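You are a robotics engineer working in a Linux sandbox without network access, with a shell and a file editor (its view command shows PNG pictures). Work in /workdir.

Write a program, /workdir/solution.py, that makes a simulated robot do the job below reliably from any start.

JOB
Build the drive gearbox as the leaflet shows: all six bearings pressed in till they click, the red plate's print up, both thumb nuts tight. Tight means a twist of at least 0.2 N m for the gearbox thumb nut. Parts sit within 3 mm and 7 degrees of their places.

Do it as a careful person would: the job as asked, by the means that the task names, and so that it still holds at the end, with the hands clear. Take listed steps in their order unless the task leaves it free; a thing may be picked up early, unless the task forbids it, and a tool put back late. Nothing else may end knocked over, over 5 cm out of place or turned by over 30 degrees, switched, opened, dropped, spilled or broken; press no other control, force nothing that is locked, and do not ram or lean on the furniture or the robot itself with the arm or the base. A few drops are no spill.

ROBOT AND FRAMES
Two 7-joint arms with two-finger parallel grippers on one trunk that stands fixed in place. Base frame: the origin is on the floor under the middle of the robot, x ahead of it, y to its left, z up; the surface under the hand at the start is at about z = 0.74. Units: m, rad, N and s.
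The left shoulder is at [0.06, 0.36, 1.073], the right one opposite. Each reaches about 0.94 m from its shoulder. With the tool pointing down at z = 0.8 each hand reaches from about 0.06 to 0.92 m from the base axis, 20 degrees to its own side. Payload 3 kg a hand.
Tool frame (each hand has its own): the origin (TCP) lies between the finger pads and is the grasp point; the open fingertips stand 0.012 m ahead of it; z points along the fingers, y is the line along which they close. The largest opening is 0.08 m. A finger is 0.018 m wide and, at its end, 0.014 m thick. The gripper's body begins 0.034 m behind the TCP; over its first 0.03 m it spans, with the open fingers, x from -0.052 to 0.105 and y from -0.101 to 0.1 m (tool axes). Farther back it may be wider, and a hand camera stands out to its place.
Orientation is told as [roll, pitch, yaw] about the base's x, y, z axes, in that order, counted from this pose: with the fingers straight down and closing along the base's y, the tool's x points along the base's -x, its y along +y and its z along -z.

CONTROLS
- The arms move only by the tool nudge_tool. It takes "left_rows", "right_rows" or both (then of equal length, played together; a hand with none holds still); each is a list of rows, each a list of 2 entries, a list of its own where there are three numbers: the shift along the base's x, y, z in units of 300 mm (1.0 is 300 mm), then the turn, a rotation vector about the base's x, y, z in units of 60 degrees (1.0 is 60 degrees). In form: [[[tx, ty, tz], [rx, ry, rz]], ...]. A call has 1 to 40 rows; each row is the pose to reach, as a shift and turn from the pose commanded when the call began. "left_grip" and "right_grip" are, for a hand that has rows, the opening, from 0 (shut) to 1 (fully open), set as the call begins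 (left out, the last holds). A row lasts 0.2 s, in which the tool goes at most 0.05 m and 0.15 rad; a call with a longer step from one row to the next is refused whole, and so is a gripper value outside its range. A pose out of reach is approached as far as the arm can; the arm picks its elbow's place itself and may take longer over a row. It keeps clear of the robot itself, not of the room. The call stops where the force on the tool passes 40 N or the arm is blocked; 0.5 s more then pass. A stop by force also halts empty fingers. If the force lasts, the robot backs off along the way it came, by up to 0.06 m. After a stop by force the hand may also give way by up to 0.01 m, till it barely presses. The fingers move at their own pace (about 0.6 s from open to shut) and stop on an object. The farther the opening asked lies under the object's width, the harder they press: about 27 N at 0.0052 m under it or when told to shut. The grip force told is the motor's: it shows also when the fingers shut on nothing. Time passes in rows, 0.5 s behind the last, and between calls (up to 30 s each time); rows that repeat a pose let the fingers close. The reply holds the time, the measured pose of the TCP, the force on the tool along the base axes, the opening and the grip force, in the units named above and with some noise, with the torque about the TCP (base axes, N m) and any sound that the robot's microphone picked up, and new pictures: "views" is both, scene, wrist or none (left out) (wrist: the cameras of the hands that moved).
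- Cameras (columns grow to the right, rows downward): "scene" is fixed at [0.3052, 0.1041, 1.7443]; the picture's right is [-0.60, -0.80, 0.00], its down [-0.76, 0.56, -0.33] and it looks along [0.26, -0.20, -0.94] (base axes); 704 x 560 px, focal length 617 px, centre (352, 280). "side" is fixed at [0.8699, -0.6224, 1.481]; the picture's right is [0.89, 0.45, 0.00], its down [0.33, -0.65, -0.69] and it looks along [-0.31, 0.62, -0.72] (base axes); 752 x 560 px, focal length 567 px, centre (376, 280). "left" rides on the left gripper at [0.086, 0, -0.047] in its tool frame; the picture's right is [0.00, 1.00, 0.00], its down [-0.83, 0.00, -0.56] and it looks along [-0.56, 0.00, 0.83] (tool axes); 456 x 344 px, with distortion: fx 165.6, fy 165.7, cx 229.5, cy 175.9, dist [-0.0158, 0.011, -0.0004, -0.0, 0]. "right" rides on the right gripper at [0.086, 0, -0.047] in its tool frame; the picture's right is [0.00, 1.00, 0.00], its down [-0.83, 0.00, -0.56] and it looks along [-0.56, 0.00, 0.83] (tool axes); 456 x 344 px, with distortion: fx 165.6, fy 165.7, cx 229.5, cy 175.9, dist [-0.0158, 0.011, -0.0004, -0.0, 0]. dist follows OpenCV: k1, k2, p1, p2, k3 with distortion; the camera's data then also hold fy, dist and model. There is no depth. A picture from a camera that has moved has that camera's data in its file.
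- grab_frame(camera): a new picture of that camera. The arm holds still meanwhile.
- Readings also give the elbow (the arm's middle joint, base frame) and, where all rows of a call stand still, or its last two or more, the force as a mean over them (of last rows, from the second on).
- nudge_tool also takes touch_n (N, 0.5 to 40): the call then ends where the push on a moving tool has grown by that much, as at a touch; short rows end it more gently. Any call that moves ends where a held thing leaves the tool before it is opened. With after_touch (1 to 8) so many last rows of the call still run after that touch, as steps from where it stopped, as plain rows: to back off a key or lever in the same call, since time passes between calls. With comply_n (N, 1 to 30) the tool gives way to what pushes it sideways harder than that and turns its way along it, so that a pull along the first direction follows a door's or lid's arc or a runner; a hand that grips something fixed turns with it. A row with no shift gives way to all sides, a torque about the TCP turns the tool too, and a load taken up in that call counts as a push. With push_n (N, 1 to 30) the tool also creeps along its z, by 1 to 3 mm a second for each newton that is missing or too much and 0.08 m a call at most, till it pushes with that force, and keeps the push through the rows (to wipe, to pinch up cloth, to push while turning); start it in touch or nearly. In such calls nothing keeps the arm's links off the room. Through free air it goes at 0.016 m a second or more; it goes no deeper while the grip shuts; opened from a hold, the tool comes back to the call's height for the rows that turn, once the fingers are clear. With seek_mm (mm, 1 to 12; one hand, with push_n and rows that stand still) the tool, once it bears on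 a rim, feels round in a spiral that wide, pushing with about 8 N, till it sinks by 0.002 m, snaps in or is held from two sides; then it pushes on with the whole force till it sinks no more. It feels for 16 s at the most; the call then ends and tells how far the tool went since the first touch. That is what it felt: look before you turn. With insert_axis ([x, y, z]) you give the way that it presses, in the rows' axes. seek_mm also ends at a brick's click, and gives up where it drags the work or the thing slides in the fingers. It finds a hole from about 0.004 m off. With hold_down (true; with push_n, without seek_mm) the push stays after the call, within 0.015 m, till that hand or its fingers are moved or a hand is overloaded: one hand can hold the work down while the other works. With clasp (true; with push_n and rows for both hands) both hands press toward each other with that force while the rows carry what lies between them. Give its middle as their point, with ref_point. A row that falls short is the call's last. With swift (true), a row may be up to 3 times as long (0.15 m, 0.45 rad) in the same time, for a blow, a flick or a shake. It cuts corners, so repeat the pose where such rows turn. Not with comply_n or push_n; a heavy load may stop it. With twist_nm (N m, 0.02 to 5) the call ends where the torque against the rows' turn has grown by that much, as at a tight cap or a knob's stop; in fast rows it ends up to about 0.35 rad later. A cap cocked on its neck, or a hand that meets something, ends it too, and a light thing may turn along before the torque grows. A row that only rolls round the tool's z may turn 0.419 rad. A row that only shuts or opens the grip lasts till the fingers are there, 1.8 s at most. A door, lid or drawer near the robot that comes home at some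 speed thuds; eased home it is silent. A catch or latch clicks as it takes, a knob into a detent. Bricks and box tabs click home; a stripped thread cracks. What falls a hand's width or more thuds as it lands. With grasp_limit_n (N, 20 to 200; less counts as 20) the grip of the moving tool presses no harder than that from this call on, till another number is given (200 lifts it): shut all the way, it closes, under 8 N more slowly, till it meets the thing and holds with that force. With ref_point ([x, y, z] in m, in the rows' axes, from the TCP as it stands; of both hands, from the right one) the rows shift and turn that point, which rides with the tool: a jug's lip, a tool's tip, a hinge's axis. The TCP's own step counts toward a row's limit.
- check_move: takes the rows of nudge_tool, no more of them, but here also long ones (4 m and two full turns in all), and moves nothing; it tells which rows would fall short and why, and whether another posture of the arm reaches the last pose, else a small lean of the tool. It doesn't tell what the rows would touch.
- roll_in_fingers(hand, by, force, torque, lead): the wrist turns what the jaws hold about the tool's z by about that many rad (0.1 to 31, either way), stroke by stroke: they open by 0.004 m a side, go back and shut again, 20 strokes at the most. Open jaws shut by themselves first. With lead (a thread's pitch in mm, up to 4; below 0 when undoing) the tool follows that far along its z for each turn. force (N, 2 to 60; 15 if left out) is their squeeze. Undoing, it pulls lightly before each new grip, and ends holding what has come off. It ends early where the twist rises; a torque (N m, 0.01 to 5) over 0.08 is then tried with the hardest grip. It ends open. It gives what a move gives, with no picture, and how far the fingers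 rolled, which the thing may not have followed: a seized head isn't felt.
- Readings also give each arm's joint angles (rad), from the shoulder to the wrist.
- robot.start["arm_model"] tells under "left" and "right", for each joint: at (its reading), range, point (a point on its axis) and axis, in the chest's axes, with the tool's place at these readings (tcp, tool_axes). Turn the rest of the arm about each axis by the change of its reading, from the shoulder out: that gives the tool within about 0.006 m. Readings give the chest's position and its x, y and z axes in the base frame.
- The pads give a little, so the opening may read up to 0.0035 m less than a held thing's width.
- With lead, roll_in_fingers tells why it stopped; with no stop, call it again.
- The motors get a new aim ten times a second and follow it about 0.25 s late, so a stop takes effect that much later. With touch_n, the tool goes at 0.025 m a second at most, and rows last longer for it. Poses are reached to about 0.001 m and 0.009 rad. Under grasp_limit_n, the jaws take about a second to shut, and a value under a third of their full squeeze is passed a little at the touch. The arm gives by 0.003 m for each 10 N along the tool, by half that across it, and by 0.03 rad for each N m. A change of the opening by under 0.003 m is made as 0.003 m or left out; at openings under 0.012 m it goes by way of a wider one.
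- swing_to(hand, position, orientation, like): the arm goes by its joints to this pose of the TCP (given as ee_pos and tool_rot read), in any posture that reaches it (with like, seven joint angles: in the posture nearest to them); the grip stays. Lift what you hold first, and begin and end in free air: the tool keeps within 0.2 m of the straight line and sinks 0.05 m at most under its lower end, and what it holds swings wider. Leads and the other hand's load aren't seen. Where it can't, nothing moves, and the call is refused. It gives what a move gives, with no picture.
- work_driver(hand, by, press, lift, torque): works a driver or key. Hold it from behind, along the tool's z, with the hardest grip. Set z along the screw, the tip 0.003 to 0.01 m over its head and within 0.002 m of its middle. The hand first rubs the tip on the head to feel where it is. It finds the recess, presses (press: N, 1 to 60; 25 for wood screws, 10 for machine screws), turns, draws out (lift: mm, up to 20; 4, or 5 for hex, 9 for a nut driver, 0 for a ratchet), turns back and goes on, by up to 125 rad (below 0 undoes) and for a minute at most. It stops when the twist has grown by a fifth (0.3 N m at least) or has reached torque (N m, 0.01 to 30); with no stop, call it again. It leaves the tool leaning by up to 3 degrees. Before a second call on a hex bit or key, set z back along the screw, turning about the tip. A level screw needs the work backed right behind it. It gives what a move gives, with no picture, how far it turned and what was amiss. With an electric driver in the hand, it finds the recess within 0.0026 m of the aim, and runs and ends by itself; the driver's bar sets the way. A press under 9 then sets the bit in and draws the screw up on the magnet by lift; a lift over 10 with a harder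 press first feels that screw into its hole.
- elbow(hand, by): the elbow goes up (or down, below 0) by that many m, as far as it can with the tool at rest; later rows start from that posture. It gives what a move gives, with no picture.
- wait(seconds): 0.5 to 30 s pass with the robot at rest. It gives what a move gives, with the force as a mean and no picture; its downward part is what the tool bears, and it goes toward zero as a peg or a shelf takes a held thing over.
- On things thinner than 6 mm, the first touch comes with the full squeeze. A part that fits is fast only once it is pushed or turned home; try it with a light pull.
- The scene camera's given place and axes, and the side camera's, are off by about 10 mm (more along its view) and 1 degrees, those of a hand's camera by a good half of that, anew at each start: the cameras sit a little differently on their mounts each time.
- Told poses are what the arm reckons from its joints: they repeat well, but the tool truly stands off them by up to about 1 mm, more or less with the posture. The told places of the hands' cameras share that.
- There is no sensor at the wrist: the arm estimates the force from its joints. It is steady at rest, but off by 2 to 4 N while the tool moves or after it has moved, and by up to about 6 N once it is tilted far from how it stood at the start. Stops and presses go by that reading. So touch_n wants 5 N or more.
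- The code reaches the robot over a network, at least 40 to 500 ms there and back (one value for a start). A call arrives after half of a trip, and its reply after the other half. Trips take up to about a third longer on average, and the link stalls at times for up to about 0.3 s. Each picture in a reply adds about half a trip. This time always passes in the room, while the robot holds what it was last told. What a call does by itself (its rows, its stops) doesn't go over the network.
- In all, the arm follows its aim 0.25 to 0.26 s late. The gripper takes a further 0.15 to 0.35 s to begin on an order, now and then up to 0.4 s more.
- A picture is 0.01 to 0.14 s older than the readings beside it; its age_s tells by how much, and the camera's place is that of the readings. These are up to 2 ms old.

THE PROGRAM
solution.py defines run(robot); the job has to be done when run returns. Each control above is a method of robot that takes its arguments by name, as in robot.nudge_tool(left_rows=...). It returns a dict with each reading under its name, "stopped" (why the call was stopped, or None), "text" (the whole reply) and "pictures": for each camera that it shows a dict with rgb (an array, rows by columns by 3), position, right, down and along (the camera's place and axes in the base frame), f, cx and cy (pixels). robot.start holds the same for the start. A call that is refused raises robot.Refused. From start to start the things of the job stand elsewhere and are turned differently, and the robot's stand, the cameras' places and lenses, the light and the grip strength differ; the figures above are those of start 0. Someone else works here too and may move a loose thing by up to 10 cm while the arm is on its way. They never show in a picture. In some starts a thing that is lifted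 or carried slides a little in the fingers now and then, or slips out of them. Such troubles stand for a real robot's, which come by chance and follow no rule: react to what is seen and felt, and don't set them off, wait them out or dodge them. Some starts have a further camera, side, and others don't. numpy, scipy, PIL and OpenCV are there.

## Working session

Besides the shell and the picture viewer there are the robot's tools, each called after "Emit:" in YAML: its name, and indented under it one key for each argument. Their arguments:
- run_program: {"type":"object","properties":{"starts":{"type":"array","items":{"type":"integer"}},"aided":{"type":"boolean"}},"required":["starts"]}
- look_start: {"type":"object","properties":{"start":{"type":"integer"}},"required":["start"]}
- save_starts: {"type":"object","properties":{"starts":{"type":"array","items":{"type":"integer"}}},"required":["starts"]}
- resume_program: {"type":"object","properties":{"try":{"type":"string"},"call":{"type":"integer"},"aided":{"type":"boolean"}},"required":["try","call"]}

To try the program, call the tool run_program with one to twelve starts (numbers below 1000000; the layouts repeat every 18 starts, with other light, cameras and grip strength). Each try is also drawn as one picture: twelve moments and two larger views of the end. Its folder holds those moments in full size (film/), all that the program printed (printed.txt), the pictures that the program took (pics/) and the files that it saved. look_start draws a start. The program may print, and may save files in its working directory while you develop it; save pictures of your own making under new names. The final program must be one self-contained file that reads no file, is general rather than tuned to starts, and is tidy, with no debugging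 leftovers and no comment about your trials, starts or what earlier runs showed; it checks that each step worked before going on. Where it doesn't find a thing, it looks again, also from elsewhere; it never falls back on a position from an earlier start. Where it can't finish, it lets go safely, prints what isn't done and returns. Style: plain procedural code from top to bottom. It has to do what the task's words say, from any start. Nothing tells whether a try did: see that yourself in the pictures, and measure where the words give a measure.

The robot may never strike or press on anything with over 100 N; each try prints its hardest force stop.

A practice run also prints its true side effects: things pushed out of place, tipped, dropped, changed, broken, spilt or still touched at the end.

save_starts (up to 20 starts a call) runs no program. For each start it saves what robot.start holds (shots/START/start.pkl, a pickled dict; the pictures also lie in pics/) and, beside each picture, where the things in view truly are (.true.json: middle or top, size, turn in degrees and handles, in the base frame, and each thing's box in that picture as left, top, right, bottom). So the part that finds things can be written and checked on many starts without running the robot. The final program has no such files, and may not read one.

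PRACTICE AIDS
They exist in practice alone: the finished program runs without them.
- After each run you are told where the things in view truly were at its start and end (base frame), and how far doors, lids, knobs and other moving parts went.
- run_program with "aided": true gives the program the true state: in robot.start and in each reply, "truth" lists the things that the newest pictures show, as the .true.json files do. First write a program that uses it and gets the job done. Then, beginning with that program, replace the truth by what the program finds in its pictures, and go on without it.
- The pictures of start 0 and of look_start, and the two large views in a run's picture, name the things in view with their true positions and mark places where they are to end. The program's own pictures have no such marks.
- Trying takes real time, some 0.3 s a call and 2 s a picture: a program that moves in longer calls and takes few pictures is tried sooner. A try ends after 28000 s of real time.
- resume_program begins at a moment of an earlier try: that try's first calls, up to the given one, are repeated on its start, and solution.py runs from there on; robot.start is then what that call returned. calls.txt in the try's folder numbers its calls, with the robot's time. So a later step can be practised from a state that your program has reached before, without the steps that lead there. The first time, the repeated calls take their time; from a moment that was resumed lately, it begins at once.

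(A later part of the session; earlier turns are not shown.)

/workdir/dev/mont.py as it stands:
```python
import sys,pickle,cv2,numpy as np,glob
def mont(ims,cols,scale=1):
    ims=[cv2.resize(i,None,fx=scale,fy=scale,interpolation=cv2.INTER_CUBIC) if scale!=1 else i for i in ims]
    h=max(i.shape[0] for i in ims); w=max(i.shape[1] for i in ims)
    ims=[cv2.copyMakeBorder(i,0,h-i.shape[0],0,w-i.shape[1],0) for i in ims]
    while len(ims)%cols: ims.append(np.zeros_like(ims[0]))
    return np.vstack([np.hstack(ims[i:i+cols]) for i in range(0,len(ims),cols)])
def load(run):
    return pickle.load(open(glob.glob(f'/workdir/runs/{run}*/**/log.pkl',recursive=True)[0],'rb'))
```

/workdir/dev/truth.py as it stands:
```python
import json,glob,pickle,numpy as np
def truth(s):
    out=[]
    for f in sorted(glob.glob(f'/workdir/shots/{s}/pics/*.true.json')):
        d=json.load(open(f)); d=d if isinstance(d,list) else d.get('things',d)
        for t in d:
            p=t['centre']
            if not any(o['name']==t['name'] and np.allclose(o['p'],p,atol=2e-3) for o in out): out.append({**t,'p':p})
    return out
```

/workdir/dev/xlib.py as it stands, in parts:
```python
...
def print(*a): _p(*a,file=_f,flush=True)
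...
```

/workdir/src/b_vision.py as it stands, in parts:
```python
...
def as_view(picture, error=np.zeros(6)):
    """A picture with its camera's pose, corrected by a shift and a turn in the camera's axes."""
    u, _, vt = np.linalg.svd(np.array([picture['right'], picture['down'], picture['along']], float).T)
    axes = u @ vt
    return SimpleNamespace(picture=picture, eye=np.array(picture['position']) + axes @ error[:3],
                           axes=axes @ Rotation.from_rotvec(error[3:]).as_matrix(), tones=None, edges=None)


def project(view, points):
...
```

View /workdir/v/t8.png

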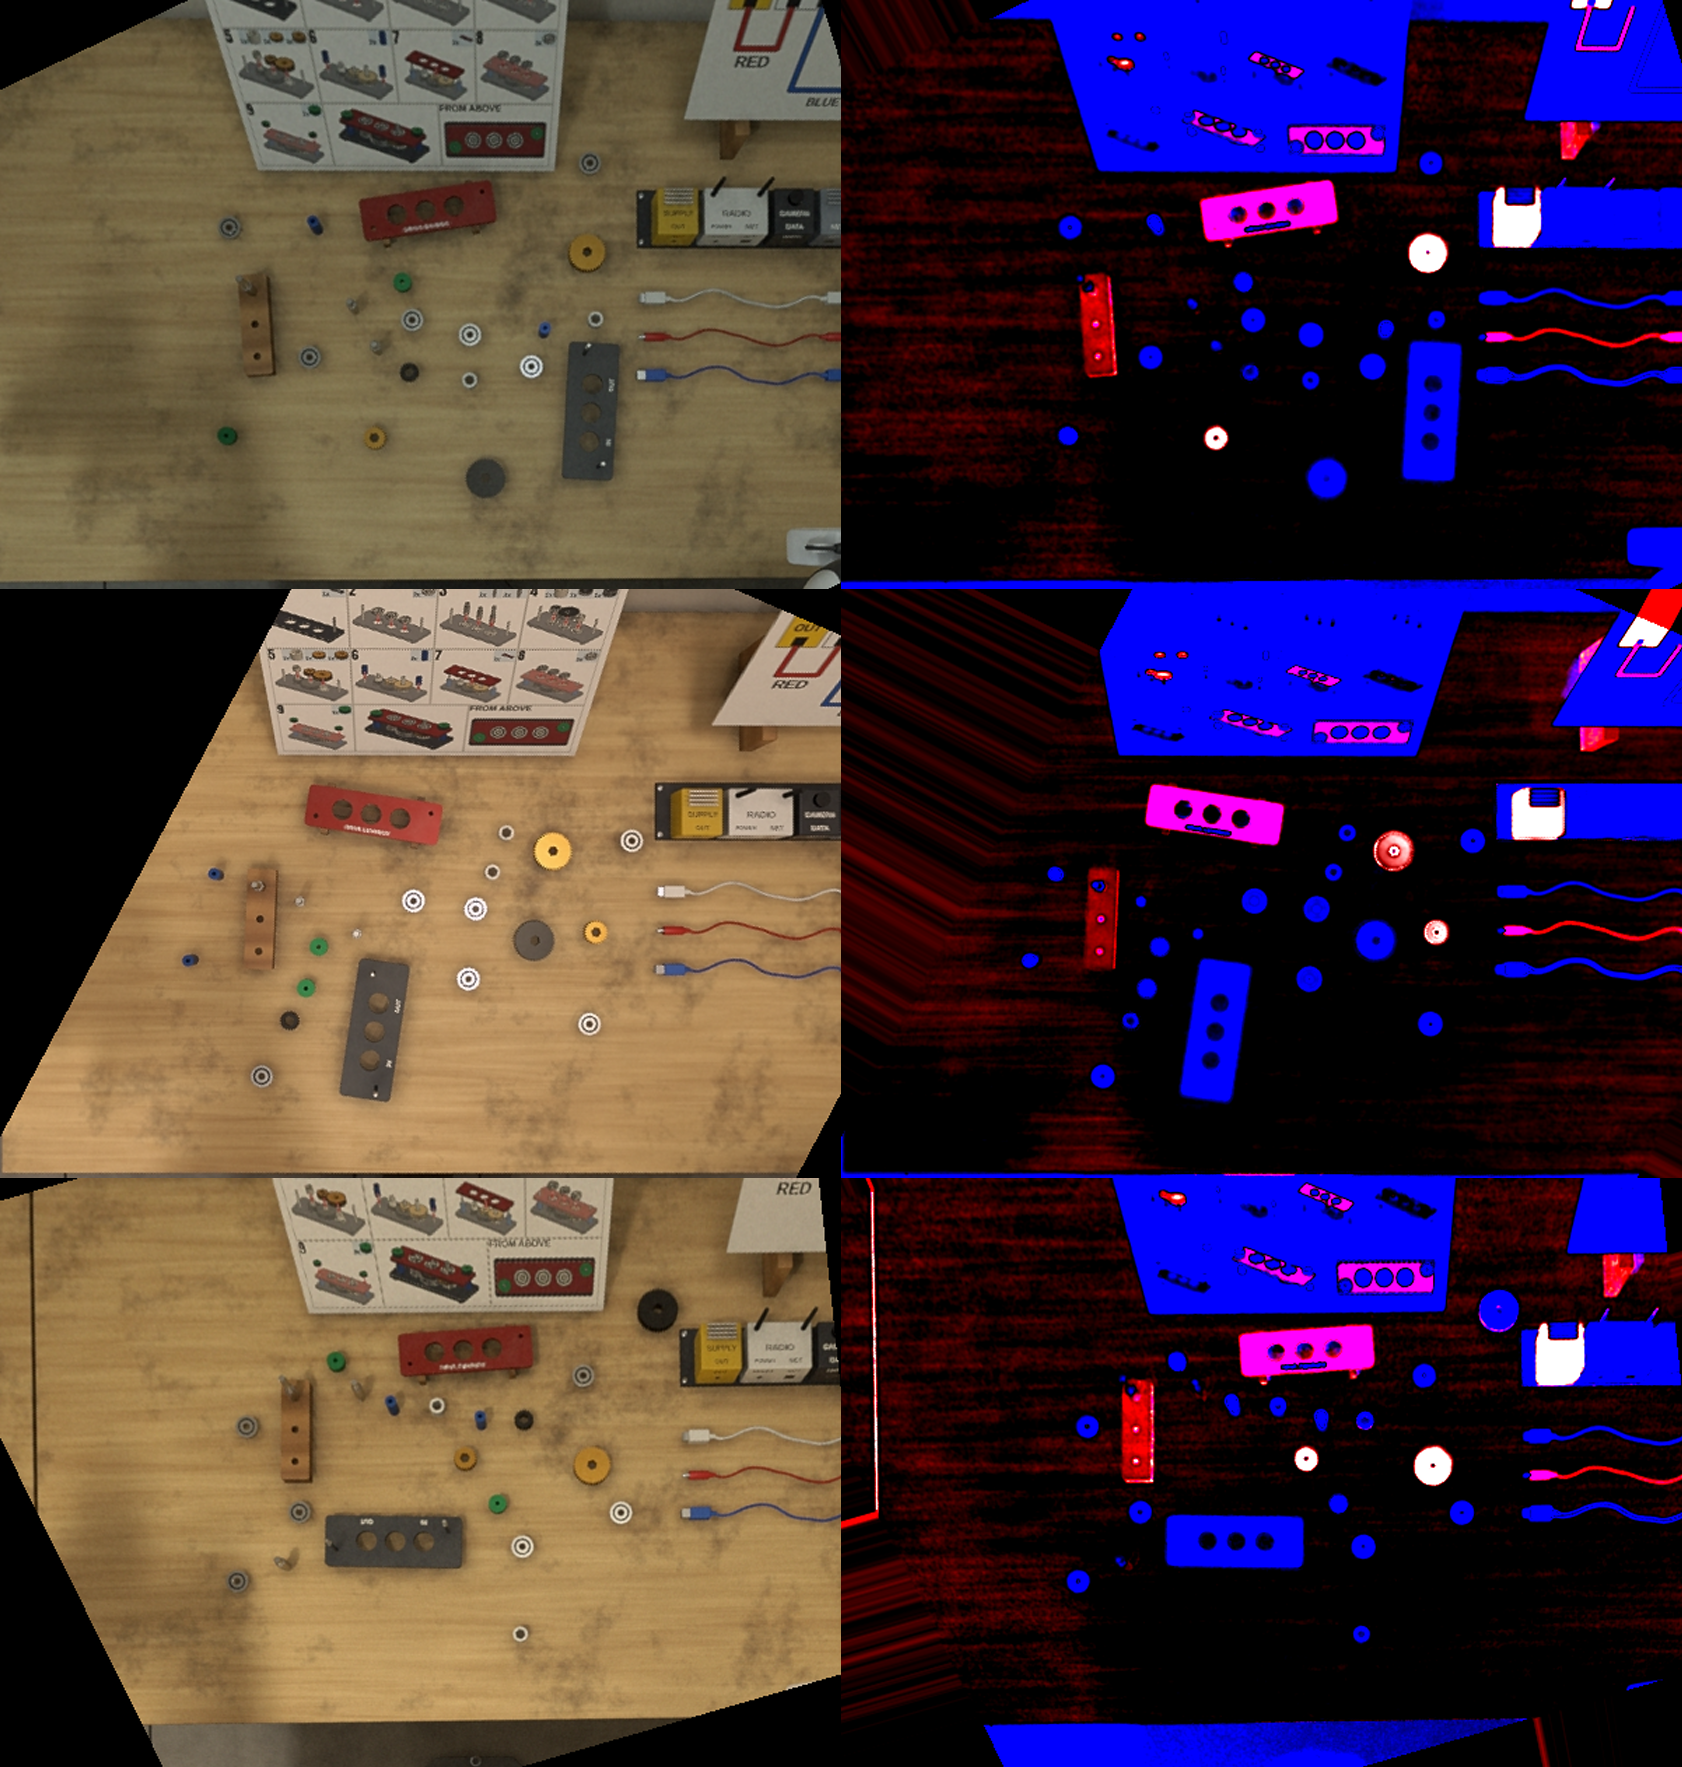

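```bash
cd /workdir; ls runs/005_start3 runs/005_start3/* | head -30; grep -h -v '^fine' $(find runs/005_start3 -name out.txt) | cut -c1-200 | sed -n 1,32p; python - <<'EOF'
import sys; sys.path.insert(0,'dev')
from mont import *
L=load('005_start3'); print(L[-1]['read'].keys()); print(L[-1]['read'].get('heard'))
EOF
grep -h "heard\|left the\|stopped" $(find runs -name out.txt) | grep -o "\[.*\]$" | grep -o "'.*" | cut -c1-260 | sort | uniq -c | sort -rn | head -12
```

```text
runs/005_start3/calls.txt
runs/005_start3/film.png
runs/005_start3/log.pkl
runs/005_start3/printed.txt
runs/005_start3/solution.py

runs/005_start3:
calls.txt
film
film.png
log.pkl
pics
printed.txt
solution.py

runs/005_start3/film:
00_0s.png
01_12s.png
02_23s.png
03_35s.png
04_46s.png
05_57s.png
06_76s.png
07_87s.png
08_97s.png
09_111s.png
10_141s.png
11_149s.png

runs/005_start3/pics:
dict_keys(['stopped', 'text', 'time', 'left_ee_pos', 'left_tool_rot', 'left_contact_force', 'left_wrist_torque', 'left_grip_width', 'left_gripper_force', 'left_joint angles', 'left_elbow', 'right_ee_pos', 'right_tool_rot', 'right_contact_force', 'right_wrist_torque', 'right_grip_width', 'right_gripper_force', 'right_joint angles', 'right_elbow', 'chest position', 'chest axes', 'arm_model', "left joints allow a turn about the tool's z of", "right joints allow a turn about the tool's z of", 'taken', 'left_mean force', 'right_mean force', 'heard', 'the right tool went since the first touch', 'stops so far', 'stopped in row 3 (right hand)'])
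snap
      1 'stopped', 'text', 'right hand would fall short', 'truth', 'pictures']
      1 'stopped in row 5 (left hand): the force on the tool passed its limit at 40 N (the readings are from after the stop); the commanded pose is now the measured one']
      1 'stopped in row 4 (left hand): the force on the tool passed its limit at 40 N (the readings are from after the stop); the commanded pose is now the measured one']
      1 'stopped in row 3 (right hand): the held thing left the tool; the commanded pose is now the measured one']
      1 'stopped in row 14 (right hand): the force on the tool passed its limit at 42 N (the readings are from after the stop); the commanded pose is now the measured one']
      1 'stopped in row 13 (right hand): the force on the tool passed its limit at 44 N (the readings are from after the stop); the commanded pose is now the measured one']
      1 'stopped in row 13 (right hand): the force on the tool passed its limit at 43 N (the readings are from after the stop); the commanded pose is now the measured one']
      1 'stopped in row 10 (right hand): the force on the tool passed its limit at 49 N (the readings are from after the stop); the commanded pose is now the measured one']
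      1 'stopped in row 10 (right hand): the force on the tool passed its limit at 47 N (the readings are from after the stop); the commanded pose is now the measured one']
      1 'stopped in row 1 (left hand): the force on the tool passed its limit at 40 N (the readings are from after the stop); the commanded pose is now the measured one']
      1 'heard: snap', 'stopped in row 3 (right hand): the force on the tool passed its limit at 40 N (the readings are from after the stop); the commanded pose is now the measured one']
      1 'fingers rolled: 4.538', 'strokes: 2', 'stopped: the grip shut on nothing'] 23.399999999999977 ['stopped', 'text', 'time', 'left_ee_pos', 'left_tool_rot', 'left_contact_force', 'left_mean force', 'left_wrist_torque', 'left_grip_width', 'left_gripper_force', 'l
```

```bash
cd /workdir; cat dev/e10.py | head -60; cut -c1-220 $(find runs/012_start3 -name out.txt) | head -50
```

```text
def tr(r,*names):
    for t in r.get('truth',[]):
        if any(n in t['name'] for n in names): print('   T',t['name'],t['centre'],t['yaw'],t['tilt'],t['foot_top_z'])
def see_green(h,c,z):
    p=snap(h,'nut'); res=0.00025; half=0.035
    im=ortho(p,c,half,z,res,CAL[h]).astype(np.float32)+1
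    g=(im[...,1]>1.3*im[...,0]).astype(np.uint8); ii,jj=np.nonzero(g)
    c=np.array([c[0]-half+jj.mean()*res,c[1]+half-ii.mean()*res])
    x,e,o=fit(c,lambda x:[(p,*join([circle(x,0.0128,z,48)]),CAL[h])],(3,2,1.5))
    x,e,o=fit(x,lambda x:[(p,*join([circle(x,0.00315,z,24)]),CAL[h])],(2,1.5)); print('nut',c*1000,x*1000,e); return x
def run(robot):
    begin(robot); h='left'
    go('right',[0.42,-0.45,1.0],0,grip=0.08,say=False)
    B=np.array([0.59,-0.082,-1.5708])
    for b,s in (((0.5147,0.1928),(-0.0758,-0.0139)),((0.4185,-0.078),(0.0823,0.014))):
        for att in range(2):
            go(h,[*b,0.86],0,grip=0.03,say=False); fine(h,[*b,0.770]); go(h,grip=0,hold=3)
            go(h,[*b,0.86],say=False,v=0.02); t=onbase(B,*s); go(h,[*t,0.86],say=False); B=see_base(h,B); t=onbase(B,*s)
            break
        fine(h,[*t,0.835]); go(h,[*t,0.826],v=0.002,say=False); go(h,[*t,0.79],v=0.004); go(h,[*t,0.783],v=0.0015,hold=1)
        go(h,grip=0.03,hold=2,say=False); go(h,[*t,0.87],say=False)
    go(h,[0.40,0.45,1.0],0,say=False)
    h='right'
    P=np.array([0.7547,-0.0358,-1.634]); Y=P[2]+np.pi/2
    for att in range(3):
        c=onbase(P,-0.0203); go(h,[*c,0.87],Y,grip=0.0265,say=False); go(h,[*c,0.82],Y,hold=1); P=see_plate(h,P,0.7597); Y=P[2]+np.pi/2; c=onbase(P,-0.0203)
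        fine(h,[*c,0.778],Y); go(h,[*c,0.7675],v=0.002,hold=1); go(h,grip=0,hold=4); p=pose(h)[0]; hz=0.7597-p[2]
        r=go(h,[*c,0.85],v=0.01)
        if not r['stopped']: break
    t=onbase(B,-0.0203); go(h,[*t,0.85],B[2]+np.pi/2,v=0.02,hold=1); p,R=pose(h)
    H=see_plate(h,np.r_[onbase(np.r_[p[:2],B[2]],0.0203),B[2]],p[2]+hz,'held'); B=see_base(h,B)
    t=p[:2]+B[:2]-H[:2]
    fine(h,[*t,0.8035+0.006-hz+0.003],S.last[h+'_tool_rot'][2]+B[2]-H[2])
    go(h,d=[0,0,-0.007],v=0.001,hold=1);go(h,d=[0,0,-0.007],v=0.001,hold=1)
    go(h,grip=0.0265,hold=3); go(h,[*t,0.87],say=False); snap(h,'rel')
    go('right',[0.42,-0.45,1.0],0,grip=0.08,say=False)
    h='left'; b=(0.640,0.030)
    go(h,[*b,0.87],0,grip=0.038,say=False); go(h,[*b,0.82],say=False,hold=1); c=see_green(h,b,0.750)
    go(h,[*c,0.82],0,say=False);fine(h,[*c,0.7565]); go(h,grip=0,hold=3); snap(h,'held')
    go(h,[*c,0.86],say=False,v=0.02); t=onbase(B,-0.0758,-0.0139); go(h,[*t,0.85],0,say=False,hold=1)
    B=see_plate(h,B,0.7895); t=onbase(B,-0.0758,-0.0139); fine(h,[*t,0.803+0.0165+0.003]); snap(h,'over')
    for i in range(9):
        r=go(h,d=[0,0,-0.002],n=2,hold=1)
        if r[h+'_contact_force'][2]>5: break
    snap(h,'on')
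    for i in range(4):
        t0=S.last['time']
        r=note(robot.roll_in_fingers(hand=h,by=12.6,lead=1.0,torque=0.3)); S.aim[h]=pose(h); print(short(r,h),r['time']-t0,{k:v for k,v in r.items() if not k.startswith(('left','right','text','truth','chest'))}); snap(h,'roll')
        r=note(robot.nudge_tool(left_rows=[[[0,0,0],[0,0,0]]],views='wrist')); tr(r,'plate','base','nut')
fine 2 [0.3 0.1 0.5]
l [514.3 192.6 770.3]  -> p=[514.3 191.7 770.6] yaw=-0.005 F=[-1.4, 0.9, 1.8] Tz=0.18 w=15.0 g=38.7 
base [  588.97   -81.26 -1562.77] 0.34
fine 0 [0.  0.2 0.1]
l [574.5  -5.6 790. ]  -> p=[575.   -6.5 790.7] yaw=-0.006 F=[-1.2, -3.8, 2.8] Tz=0.14 w=15.0 g=39.2 
l [574.5  -5.6 783. ]  -> p=[575.   -6.4 784.4] yaw=-0.006 F=[0.4, -0.7, 3.7] Tz=0.08 w=15.0 g=39.0 
fine 2 [-0.1  0.2  0.3]
l [418.3 -78.2 770.1]  -> p=[418.5 -78.3 770.4] yaw=-0.003 F=[-1.5, 1.5, -0.1] Tz=0.19 w=15.0 g=38.5 
base [  589.26   -82.98 -1566.04] 0.31
fine 0 [ 0.  -0.3  0.1]
l [ 603.7 -165.2  790. ]  -> p=[ 604.1 -164.9  790.1] yaw=-0.003 F=[-0.1, -0.6, 1.4] Tz=0.01 w=15.0 g=39.0 
l [ 603.7 -165.2  783. ]  -> p=[ 604.3 -164.9  784.3] yaw=-0.003 F=[-0.9, 1.2, 2.4] Tz=0.27 w=15.0 g=39.3 
r [756.  -15.5 820. ]  -> p=[755.8 -15.7 819.6] yaw=-0.058 F=[0.6, 0.2, -0.8] Tz=0.15 w=26.7 g=0.1 
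plate [  754.78   -35.82 -1635.16] 0.14
fine 0 [ 0.  -0.   0.4]
r [756.1 -15.6 767.5]  -> p=[756.1 -15.2 767.2] yaw=-0.066 F=[-0.5, 2.5, -0.2] Tz=0.26 w=26.7 g=0.0 
r [756.1 -15.6 767.5]  -> p=[756.2 -15.3 767.3] yaw=-0.066 F=[-0.1, 2.0, -0.1] Tz=0.22 w=16.6 g=39.0 
r [756.1 -15.6 850. ]  -> p=[756.3 -16.  849.8] yaw=-0.066 F=[-1.6, 2.3, -2.7] Tz=0.23 w=16.6 g=38.7 
r [589.2 -62.7 850. ]  -> p=[589.3 -63.3 850.3] yaw=0.0 F=[0.3, 2.5, -4.1] Tz=0.33 w=16.6 g=38.6 
plate [  587.98   -82.54 -1573.51] 0.25
base [  588.78   -81.66 -1571.87] 0.16
fine 2 [-0.2  0.1 -0.3]
r [590.6 -62.5 812.9]  -> p=[590.1 -62.3 812.7] yaw=0.0 F=[0.3, 0.0, -0.9] Tz=0.33 w=16.6 g=39.1 
r [590.6 -62.5 805.9]  -> p=[590.  -62.2 805.8] yaw=0.0 F=[0.2, 1.9, -1.6] Tz=0.11 w=16.6 g=39.0 
r [590.6 -62.5 805.9]  -> p=[590.  -62.2 805.8] yaw=0.0 F=[0.3, 1.6, -0.3] Tz=0.18 w=26.7 g=0.1 
nut [635.2206  43.0616] [635.999   42.9742] 0.15015466086946078
fine 0 [ 0.1  0.  -0.2]
l [636.   43.  756.5]  -> p=[636.   42.9 756.2] yaw=-0.003 F=[-0.6, 1.3, 0.4] Tz=0.16 w=24.4 g=39.3 
plate [  589.1    -82.59 -1569.07] 0.39
fine 0 [ 0.  -0.1  0.1]
l [575.1  -6.8 820.5]  -> p=[575.3  -7.  820.5] yaw=-0.003 F=[0.1, -0.1, 0.4] Tz=0.09 w=24.4 g=38.8 
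l [575.1  -6.8 818.5]  -> p=[575.3  -7.1 819.4] yaw=-0.003 F=[-1.1, 2.1, 2.6] Tz=0.01 w=24.4 g=38.8 
l [575.1  -6.8 816.5]  -> p=[575.9  -7.1 818.9] yaw=-0.003 F=[0.0, 0.7, 4.5] Tz=0.02 w=24.4 g=38.8 
l [575.1  -6.8 814.5]  -> p=[576.6  -6.8 818.2] yaw=-0.004 F=[1.1, 1.7, 6.0] Tz=0.03 w=24.4 g=38.2 
p=[573.4  -6.3 811.1] yaw=3.102 F=[-0.8, -0.1, 0.1] Tz=0.12 w=38.9 g=0.0 ['fingers rolled: 12.601', 'strokes: 5'] 42.19999999999999 {'stopped': None, 'time': 139.2, 'fingers rolled': 12.601, 'strokes': 5, 'pictures': {}}
   T gearbox base [0.589, -0.084, 0.771] -89.0 0 [0.74, 0.803]
   T front plate [0.589, -0.085, 0.786] -89.0 0 [0.783, 0.79]
p=[571.6  -5.9 811.4] yaw=3.063 F=[0.9, 0.2, 0.7] Tz=0.04 w=39.0 g=0.1 ['fingers rolled: 12.601', 'strokes: 5'] 51.70000000000002 {'stopped': None, 'time': 191.9, 'fingers rolled': 12.601, 'strokes': 5, 'pictures': {}}
   T gearbox base [0.588, -0.084, 0.771] -89.0 0 [0.74, 0.803]
   T front plate [0.588, -0.085, 0.786] -89.0 0 [0.783, 0.79]
p=[568.2  -5.3 811.1] yaw=3.019 F=[-1.6, 0.5, 0.7] Tz=0.08 w=39.6 g=0.1 ['fingers rolled: 12.601', 'strokes: 5'] 51.900000000000006 {'stopped': None, 'time': 244.8, 'fingers rolled': 12.601, 'strokes': 5, 'pictures': {}}
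   T gearbox base [0.586, -0.082, 0.771] -88.0 0 [0.74, 0.803]
   T front plate [0.586, -0.083, 0.786] -88.0 0 [0.783, 0.79]
p=[566.6  -4.8 813.6] yaw=2.988 F=[-0.8, 0.7, 0.8] Tz=0.16 w=38.7 g=0.1 ['fingers rolled: 12.601', 'strokes: 5'] 59.69999999999999 {'stopped': None, 'time': 305.5, 'fingers rolled': 12.601, 'strokes': 5, 'pictures': {}}
   T gearbox base [0.586, -0.082, 0.771] -88.0 0 [0.74, 0.803]
   T front plate [0.586, -0.083, 0.786] -88.0 0 [0.783, 0.79]
```

```bash
cd /workdir; grep -v '^fine' runs/005_start3/printed.txt | cut -c1-190 | sed -n 1,26p; grep -v '^fine' runs/007_start3/printed.txt runs/007_start3/out.txt 2>/dev/null | cut -d: -f2- | cut -c1-130 | sed -n 1,26p
```

```text
ring [ 460.68 -128.83] 10.44 0.06 0.86
r [ 460.8 -128.4  757.2]  -> t=9.5 p=[ 460.6 -129.   757. ] r=[0.0, 0.0, 0.0] F=[-2.3, -1.0, -0.7] T=[0.02, -0.55, 0.13] w=30.3 g=38.5 
r [ 589.1 -122.3  800. ]  -> t=13.1 p=[ 589.3 -122.4  800.4] r=[0.0, 0.0, 0.002] F=[1.1, 0.4, -2.9] T=[-0.04, -0.09, 0.49] w=30.3 g=38.6 
base [  588.75   -82.32 -1571.77] 0.24
ring [ 588.79 -121.94] 10.39 0.07 0.83
held [-0.5092  0.459 ] [ 0.1768 -0.0268]
r [ 589.8 -122.7  771.5]  -> t=18.7 p=[ 590.1 -122.5  771.9] r=[0.0, 0.0, 0.0] F=[-0.2, 1.4, -2.5] T=[-0.23, -0.21, 0.24] w=30.3 g=38.8 
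r [ 589.8 -122.7  769.5]  -> t=20.1 p=[ 589.8 -122.8  770.7] r=[0.0, -0.002, 0.0] F=[-1.3, 1.1, 0.3] T=[-0.28, -0.37, 0.2] w=30.3 g=39.1 
r [ 589.8 -122.7  767.5]  -> t=21.5 p=[ 589.5 -122.9  769.9] r=[0.002, -0.002, 0.002] F=[-4.0, 0.2, 4.1] T=[-0.16, -0.4, 0.24] w=30.3 g=39.2 
r [ 589.8 -122.7  765.5]  -> t=22.9 p=[ 589.3 -123.1  769.5] r=[0.0, -0.002, 0.0] F=[-4.8, -0.4, 6.9] T=[-0.19, -0.37, 0.24] w=30.3 g=39.1 
r [ 589.8 -122.7  763.5]  -> t=24.4 p=[ 589.2 -123.1  769.4] r=[0.001, -0.004, 0.0] F=[-6.6, -1.2, 11.8] T=[-0.16, -0.39, 0.26] w=30.3 g=39.0 
r [ 589.8 -122.7  763.5]  -> t=26.8 p=[ 589.  -123.1  769.4] r=[-0.002, 0.0, 0.0] F=[-0.7, 2.1, -3.0] T=[-0.24, -0.45, 0.39] w=45.2 g=0.0 
r [ 588.7 -122.6  773. ]  -> t=30.4 p=[ 588.7 -122.9  773.7] r=[0.0, 0.0, 0.0] F=[-1.4, 2.4, -0.7] T=[-0.11, -0.33, 0.08] w=0.0 g=30.5 
r [ 588.7 -122.6  771. ]  -> t=31.8 p=[ 588.9 -123.1  771. ] r=[-0.002, 0.0, 0.0] F=[-1.5, 2.1, -1.3] T=[-0.06, -0.14, 0.12] w=0.0 g=30.2 
r [ 588.7 -122.6  769. ]  -> t=33.2 p=[ 588.9 -123.2  770.3] r=[0.0, 0.0, 0.0] F=[-2.2, 1.7, 1.6] T=[-0.11, -0.37, 0.15] w=0.0 g=30.2 
r [ 588.7 -122.6  767. ]  -> t=34.7 p=[ 588.9 -123.2  770.2] r=[-0.002, 0.0, 0.0] F=[-4.2, 0.6, 6.6] T=[-0.13, -0.34, 0.14] w=0.0 g=30.7 
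r [ 588.7 -122.6  765. ]  -> t=36.1 p=[ 588.9 -123.1  770.2] r=[-0.002, -0.001, 0.0] F=[-5.8, -0.4, 11.1] T=[-0.16, -0.32, 0.13] w=0.0 g=30.4 
r [ 588.7 -122.6  763. ]  -> t=37.5 p=[ 588.9 -123.1  770.1] r=[-0.002, -0.001, 0.0] F=[-7.7, -1.3, 15.7] T=[-0.15, -0.31, 0.13] w=0.0 g=30.3 
r [ 588.7 -122.6  761. ]  -> t=38.9 p=[ 588.9 -123.1  770.1] r=[-0.002, -0.001, 0.0] F=[-9.4, -2.3, 20.2] T=[-0.17, -0.26, 0.13] w=0.0 g=30.2 
r [ 588.7 -122.6  759. ]  -> t=40.3 p=[ 588.7 -122.8  769.1] r=[-0.002, 0.0, 0.0] F=[-10.1, -2.8, 22.9] T=[-0.17, -0.26, 0.16] w=0.0 g=30.0 ['heard: snap']
base [  589.08   -82.1  -1571.46] 0.18
ring [459.45  66.8 ] 10.41 0.07 0.86
r [459.7  66.6 756.9]  -> t=48.8 p=[460.2  66.6 757. ] r=[0.0, 0.002, -0.002] F=[-2.1, 1.0, -2.9] T=[-0.04, -0.47, 0.11] w=30.2 g=39.2 
r [589.1 -82.1 800. ]  -> t=52.6 p=[589.4 -82.6 800.1] r=[0.0, 0.002, -0.002] F=[-0.6, 1.7, -4.1] T=[-0.28, -0.44, 0.27] w=30.2 g=39.0 
base [  588.77   -81.5  -1567.71] 0.31
ring [588.99 -81.64] 10.51 0.05 0.86
hex [ 720.28 -295.01] 1.1952725553574164 0.16
r [ 719.7 -294.7  756.8]  -> p=[ 720.  -295.1  756.9] yaw=-0.082 F=[0.0, 1.8, -0.7] Tz=0.08 w=23.1 g=38.9 
base [  580.75   -83.73 -1530.44] 0.08
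r [579.1 -43.2 810.5]  -> p=[579.  -43.2 810.7] yaw=-1.011 F=[-2.8, 2.3, -1.4] Tz=0.26 w=23.1 g=39.7 
r [579.1 -43.2 807.5]  -> p=[579.5 -43.2 807.8] yaw=-1.011 F=[-2.0, 2.1, -1.0] Tz=0.22 w=23.1 g=38.7 
r [579.1 -43.2 804.5]  -> p=[579.4 -43.3 804.6] yaw=-1.011 F=[-1.1, 1.9, -0.9] Tz=0.34 w=23.1 g=38.5 
r [579.1 -43.2 801.5]  -> p=[579.3 -43.4 801.4] yaw=-1.011 F=[-1.6, 1.4, -0.4] Tz=0.41 w=23.1 g=39.0 
r [579.1 -43.2 798.5]  -> p=[579.4 -43.3 798.5] yaw=-1.011 F=[-1.1, 1.0, -0.8] Tz=0.19 w=23.1 g=39.6 
r [579.1 -43.2 795.5]  -> p=[579.6 -43.2 795.5] yaw=-1.011 F=[-0.5, 1.0, -1.4] Tz=0.26 w=23.1 g=39.4 
r [579.1 -43.2 792.5]  -> p=[579.7 -43.1 792.6] yaw=-1.011 F=[-1.3, 0.4, -1.0] Tz=0.23 w=23.1 g=38.9 
r [579.1 -43.2 789.5]  -> p=[579.8 -43.2 789.4] yaw=-1.011 F=[-1.1, 0.4, -2.2] Tz=0.28 w=23.1 g=39.3 
r [579.1 -43.2 786.5]  -> p=[579.5 -43.4 786.5] yaw=-1.011 F=[-0.1, 0.5, -2.1] Tz=0.27 w=23.1 g=38.8 
r [579.1 -43.2 783.5]  -> p=[579.1 -43.4 783.4] yaw=-1.011 F=[0.5, 0.4, -0.9] Tz=0.18 w=23.1 g=39.6 
r [579.1 -43.2 780.5]  -> p=[579.2 -43.4 780.5] yaw=-1.011 F=[0.4, 0.1, -0.8] Tz=0.3 w=23.1 g=39.2 
r [579.1 -43.2 777.5]  -> p=[578.9 -43.4 777.5] yaw=-1.011 F=[0.5, 0.6, -1.0] Tz=0.34 w=23.1 g=38.5 
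r [579.1 -43.2 774.5]  -> p=[579.4 -43.4 774.7] yaw=-1.011 F=[-0.1, 0.6, -1.0] Tz=0.2 w=23.1 g=39.2 
r [579.1 -43.2 771.5]  -> p=[579.7 -43.3 773.6] yaw=-1.011 F=[-0.4, 0.2, 3.2] Tz=0.25 w=23.1 g=39.1 
r [579.1 -43.2 768.5]  -> p=[580.1 -43.  773.5] yaw=-1.011 F=[-3.6, -1.8, 10.2] Tz=0.26 w=23.1 g=38.7 
r [579.1 -43.2 768.5]  -> p=[580.1 -43.  773.5] yaw=-1.075 F=[-2.6, -2.9, 9.4] Tz=0.38 w=23.1 g=38.9 
r [579.1 -43.2 768.5]  -> p=[580.2 -42.9 773.4] yaw=-1.147 F=[-0.9, -1.7, 8.8] Tz=0.29 w=23.1 g=39.2 
r [579.1 -43.2 768.5]  -> p=[580.2 -42.8 773.1] yaw=-1.213 F=[-0.6, -0.8, 7.7] Tz=0.16 w=23.1 g=38.9 
r [579.1 -43.2 768.5]  -> p=[580.2 -42.8 773. ] yaw=-1.286 F=[-0.7, -0.2, 7.2] Tz=0.24 w=23.4 g=39.5 
r [579.1 -43.2 768.5]  -> p=[580.2 -42.8 772.9] yaw=-1.354 F=[-0.2, 1.1, 6.6] Tz=0.37 w=23.4 g=39.5 
r [579.1 -43.2 768.5]  -> p=[580.3 -42.8 772.9] yaw=-1.422 F=[-0.4, 1.6, 5.9] Tz=0.17 w=23.4 g=39.3 
r [579.1 -43.2 768.5]  -> p=[580.4 -42.8 772.8] yaw=-1.49 F=[-1.6, 2.4, 5.4] Tz=0.29 w=23.4 g=39.2 
r [579.1 -43.2 768.5]  -> p=[580.5 -42.7 772.7] yaw=-1.562 F=[-1.5, 1.7, 4.3] Tz=0.27 w=23.4 g=38.9 
```

```bash
cd /workdir; grep -v '^fine' runs/005_start3/printed.txt | cut -c1-175 | sed -n '27,60p' | grep -v "w=0.0" ; ls runs/005_start3/pics | head -20; python - <<'EOF'
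import sys; sys.path.insert(0,'dev')
from mont import *
L=load('005_start3'); print([(i,l['tag'],l['read']['right_ee_pos'][2]) for i,l in enumerate(L)])
EOF
```

```text
held [-0.4115  0.9627] [ 0.1515 -0.1956]
r [590.2 -81.6 772.5]  -> t=58.2 p=[590.1 -81.8 772.5] r=[0.0, 0.002, -0.002] F=[-0.7, 0.9, -1.7] T=[-0.25, -0.32, 0.19] w=30.2 g=39.2 
r [590.2 -81.6 770.5]  -> t=59.6 p=[590.  -82.  771.2] r=[0.0, 0.002, -0.002] F=[-0.8, 0.5, -1.9] T=[-0.04, -0.3, 0.33] w=30.2 g=39.1 
r [590.2 -81.6 768.5]  -> t=61.1 p=[589.8 -82.  769.9] r=[0.0, 0.002, -0.002] F=[-2.0, -0.3, 0.3] T=[0.12, -0.33, 0.26] w=30.2 g=38.9 
r [590.2 -81.6 766.5]  -> t=62.5 p=[589.7 -82.1 769.8] r=[0.002, 0.0, -0.002] F=[-3.7, -1.4, 5.0] T=[0.16, -0.32, 0.3] w=30.2 g=38.6 
r [590.2 -81.6 764.5]  -> t=63.9 p=[589.7 -82.2 769.7] r=[0.004, -0.001, -0.002] F=[-5.8, -2.6, 9.4] T=[0.19, -0.34, 0.32] w=30.2 g=39.4 
r [590.2 -81.6 764.5] {'push_n': 15, 'seek_mm': 3} -> t=75.7 p=[583.8 -81.7 768.9] r=[-0.007, 0.011, -0.016] F=[-1.3, 4.8, -2.2] T=[-0.33, -0.33, 0.15] w=30.2 g=38.9 ['the rig
r [583.8 -81.7 768.9]  -> t=77.1 p=[583.7 -81.8 769. ] r=[-0.007, 0.009, -0.016] F=[-2.1, 2.8, -1.9] T=[-0.33, -0.32, 0.11] w=45.2 g=0.0 
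base [  583.58   -81.19 -1555.31] 0.16
ring [ 392.13 -164.16] 10.47 0.06 0.87
r [ 392.3 -163.6  757. ]  -> t=100.9 p=[ 392.5 -164.   757. ] r=[0.0, -0.002, 0.0] F=[1.0, 2.3, -0.6] T=[-0.24, -0.04, 0.12] w=30.2 g=39.3 
r [583.  -40.9 800. ]  -> t=105.0 p=[582.8 -41.6 799.9] r=[-0.002, -0.002, 0.0] F=[-1.1, 1.3, -2.4] T=[-0.09, -0.12, 0.13] w=30.2 g=38.8 
base [  583.03   -80.51 -1561.9 ] 0.5
ring [582.65 -40.55] 10.48 0.06 0.85
held [-0.1537  1.0467] [-0.3747 -0.1555]
r [584.3 -40.3 772.4]  -> t=110.6 p=[585.  -41.  772.2] r=[0.0, -0.002, 0.0] F=[-2.0, 2.1, -1.5] T=[-0.2, -0.32, 0.29] w=30.2 g=38.6 
r [584.3 -40.3 770.4]  -> t=112.0 p=[585.  -40.9 770.8] r=[0.0, -0.002, 0.0] F=[-2.0, 2.9, -0.2] T=[-0.19, -0.38, 0.26] w=30.2 g=38.7 
r [584.3 -40.3 768.4]  -> t=113.4 p=[585.1 -40.8 770.7] r=[-0.002, -0.003, 0.0] F=[-3.4, 2.0, 3.8] T=[-0.24, -0.41, 0.23] w=30.2 g=39.0 
r [584.3 -40.3 766.4]  -> t=114.8 p=[585.  -40.8 769.8] r=[0.0, -0.005, 0.0] F=[-4.7, 0.9, 6.1] T=[-0.11, -0.22, 0.17] w=30.2 g=39.1 
r [584.3 -40.3 764.4]  -> t=116.2 p=[585.  -40.8 769.8] r=[0.0, -0.005, 0.0] F=[-6.0, -0.5, 9.5] T=[-0.11, -0.18, 0.2] w=30.2 g=38.7 
r [584.3 -40.3 764.4] {'push_n': 15, 'seek_mm': 3} -> t=133.2 p=[580.  -43.7 768.8] r=[-0.009, -0.002, -0.043] F=[0.5, 1.5, 6.5] T=[-0.52, -0.18, 0.03] w=30.2 g=39.5 ['the rig
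r [580.  -43.7 768.8]  -> t=135.3 p=[580.  -44.  768.8] r=[-0.009, -0.002, -0.045] F=[0.0, 2.5, -1.8] T=[-0.32, -0.13, 0.09] w=45.2 g=0.1 
000_left.json
000_left.png
000_right.json
000_right.png
000_scene.json
000_scene.png
000_side.json
000_side.png
004_right.json
004_right.png
013_right.json
013_right.png
014_right.json
014_right.png
026_right.json
026_right.png
029_right.json
029_right.png
043_right.json
043_right.png
[(0, 'ring', 0.8), (1, 'base', 0.8004), (2, 'held', 0.8004), (3, 'in', 0.7694), (4, 'rel', 0.7834), (5, 'base', 0.8405), (6, 'ring', 0.8005), (7, 'base', 0.8001), (8, 'held', 0.8001), (9, 'in', 0.7697), (10, 'rel', 0.7889), (11, 'base', 0.8397), (12, 'ring', 0.8003), (13, 'base', 0.7999), (14, 'held', 0.7999), (15, 'in', 0.7698), (16, 'rel', 0.7846), (17, 'base', 0.8394)]
```

```bash
cd /workdir; cat > dev/t9.py <<'EOF'
import sys; sys.path.insert(0,'dev')
from t2 import *
L=load('005_start3'); c=np.load('dev/cal3r.npy'); print(c*1000)
ims=[]
for i in (2,3,4,5,8,9,10,11):
    v=as_view(L[i]['pic'],c[:6]); r=L[i]['read']; p=project(v,[*r['right_ee_pos'][:2],0.757]).astype(int)
    im=v.picture['rgb'][p[1]-55:p[1]+45,p[0]-60:p[0]+60,::-1]; ims.append(cv2.resize(im,None,fx=4,fy=4,interpolation=cv2.INTER_CUBIC))
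cv2.imwrite('v/t9.png',mont(ims,4))
EOF
python dev/t9.py
```

```text
[ -0.5   4.5   6.6  -4.2   0.6 -11.2]
```

View /workdir/v/t9.png

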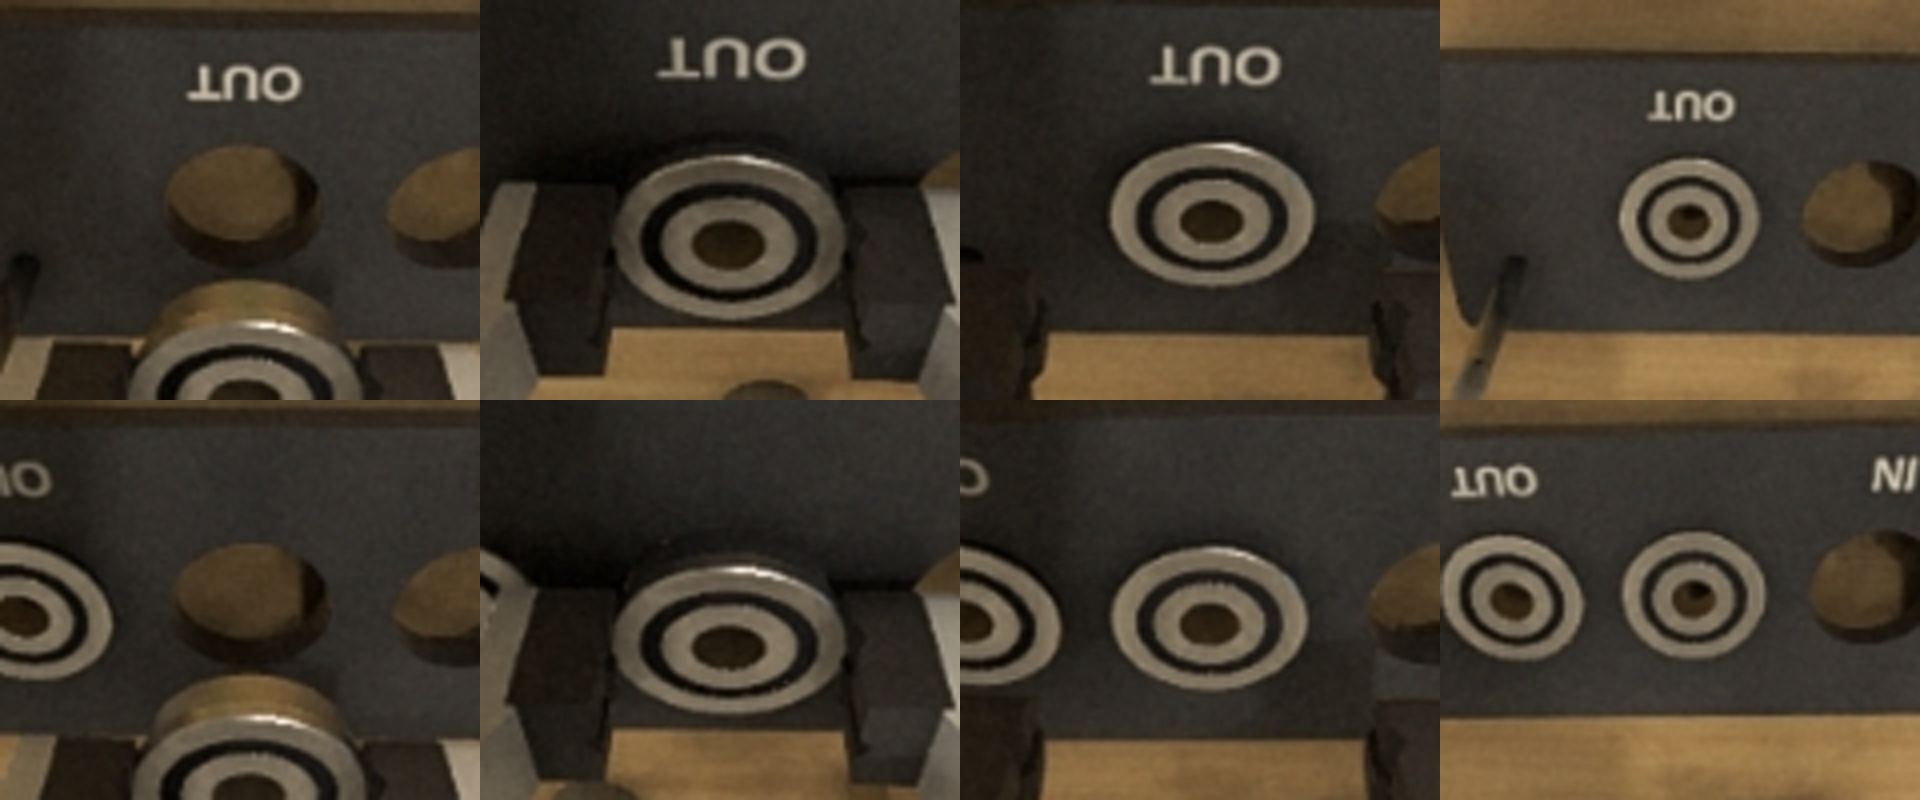

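```bash
cd /workdir
python - <<'EOF'
import pickle,numpy as np,sys
sys.path.insert(0,'dev')
from truth import truth
for s in (0,1,5,100,107,113):
    d=pickle.load(open(f'shots/{s}/start.pkl','rb'))
    print(s,d['chest position'],d['chest axes'][0],d['arm_model']['left']['joints'][1] if isinstance(d['arm_model']['left'],dict) and 'joints' in d['arm_model']['left'] else d['arm_model']['left'].keys(), d['left_ee_pos'],d['left_tool_rot'],d['right_ee_pos'],d['right_tool_rot'])
print([[ (t['tilt']) for t in truth(s) if t['name']=='front plate'][0] for s in range(18)])
print(set(t['name'] for s in range(18) for t in truth(s)))
print(d['text'][:300])
EOF
grep -n "swing_to" dev/e*.py | head -5
```

```text
0 [0.0001, -0.0001, 1.0729] [1.0, 0.0004, 0.0] dict_keys(['at', 'range', 'point', 'axis', 'slides', 'tcp', 'tool_axes']) [0.4853, 0.1895, 1.0737] [-0.002, -0.002, 0.002] [0.5292, -0.3417, 1.0186] [0.0, 0.0, 0.0]
1 [-0.0, 0.0, 1.073] [1.0, 0.0, 0.0] dict_keys(['at', 'range', 'point', 'axis', 'slides', 'tcp', 'tool_axes']) [0.4358, 0.333, 1.0326] [0.0, 0.0, 0.0] [0.4074, -0.0481, 1.0807] [0.0, 0.0, 0.002]
5 [0.0001, 0.0001, 1.0731] [1.0, 0.0, 0.0] dict_keys(['at', 'range', 'point', 'axis', 'slides', 'tcp', 'tool_axes']) [0.5432, 0.4288, 1.0851] [0.0, 0.0, 0.0] [0.4929, -0.1446, 1.0599] [0.002, 0.0, 0.0]
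100 [-0.0001, 0.0, 1.073] [1.0, 0.0004, 0.0] dict_keys(['at', 'range', 'point', 'axis', 'slides', 'tcp', 'tool_axes']) [0.5486, 0.3488, 1.0665] [0.0, 0.0, 0.0] [0.5223, -0.1425, 1.0284] [0.0, 0.0, 0.0]
107 [-0.0, -0.0001, 1.073] [1.0, 0.0, 0.0] dict_keys(['at', 'range', 'point', 'axis', 'slides', 'tcp', 'tool_axes']) [0.4828, 0.2906, 0.9959] [0.0, 0.0, 0.0] [0.6188, -0.0417, 1.0033] [0.0, 0.0, 0.0]
113 [-0.0, -0.0001, 1.0732] [1.0, 0.0, 0.0] dict_keys(['at', 'range', 'point', 'axis', 'slides', 'tcp', 'tool_axes']) [0.5385, 0.3469, 1.0725] [0.0, 0.0, 0.0] [0.6725, -0.1208, 1.0645] [0.0, 0.0, 0.0]
[0, 0, 0, 0, 0, 0, 0, 0, 0, 0, 0, 0, 0, 0, 0, 0, 0, 0]
{'small bronze gear', 'blue standoff', 'front plate', 'gearbox bearing', 'gearbox base', 'small black gear', 'long gear shaft', 'large bronze gear', 'large black gear', 'white spacer', 'short gear shaft'}
time: 0.0
left_ee_pos: [0.5385, 0.3469, 1.0725]
left_tool_rot: [0.0, 0.0, 0.0]
left_contact_force: [0.0, 0.0, 0.0]
left_wrist_torque: [0.0, 0.0, 0.0]
left_grip_width: 0.08
left_gripper_force: 0.0
left_joint angles: [0.012, -0.204, 0.016, 2.297, 0.003, 1.049, 0.024]
left_elbow: [0.077, 0.3589, 1.3991
dev/e8.py:22:    r=robot.swing_to(hand=h,position=[0.62,-0.06,0.90],orientation=[0,0,0],like=[0.5,0.6,0,1.8,0,0.8,0.5]); note(r); S.aim[h]=pose(h); print(short(r,h),r['right_joint angles'],r['time'])
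```

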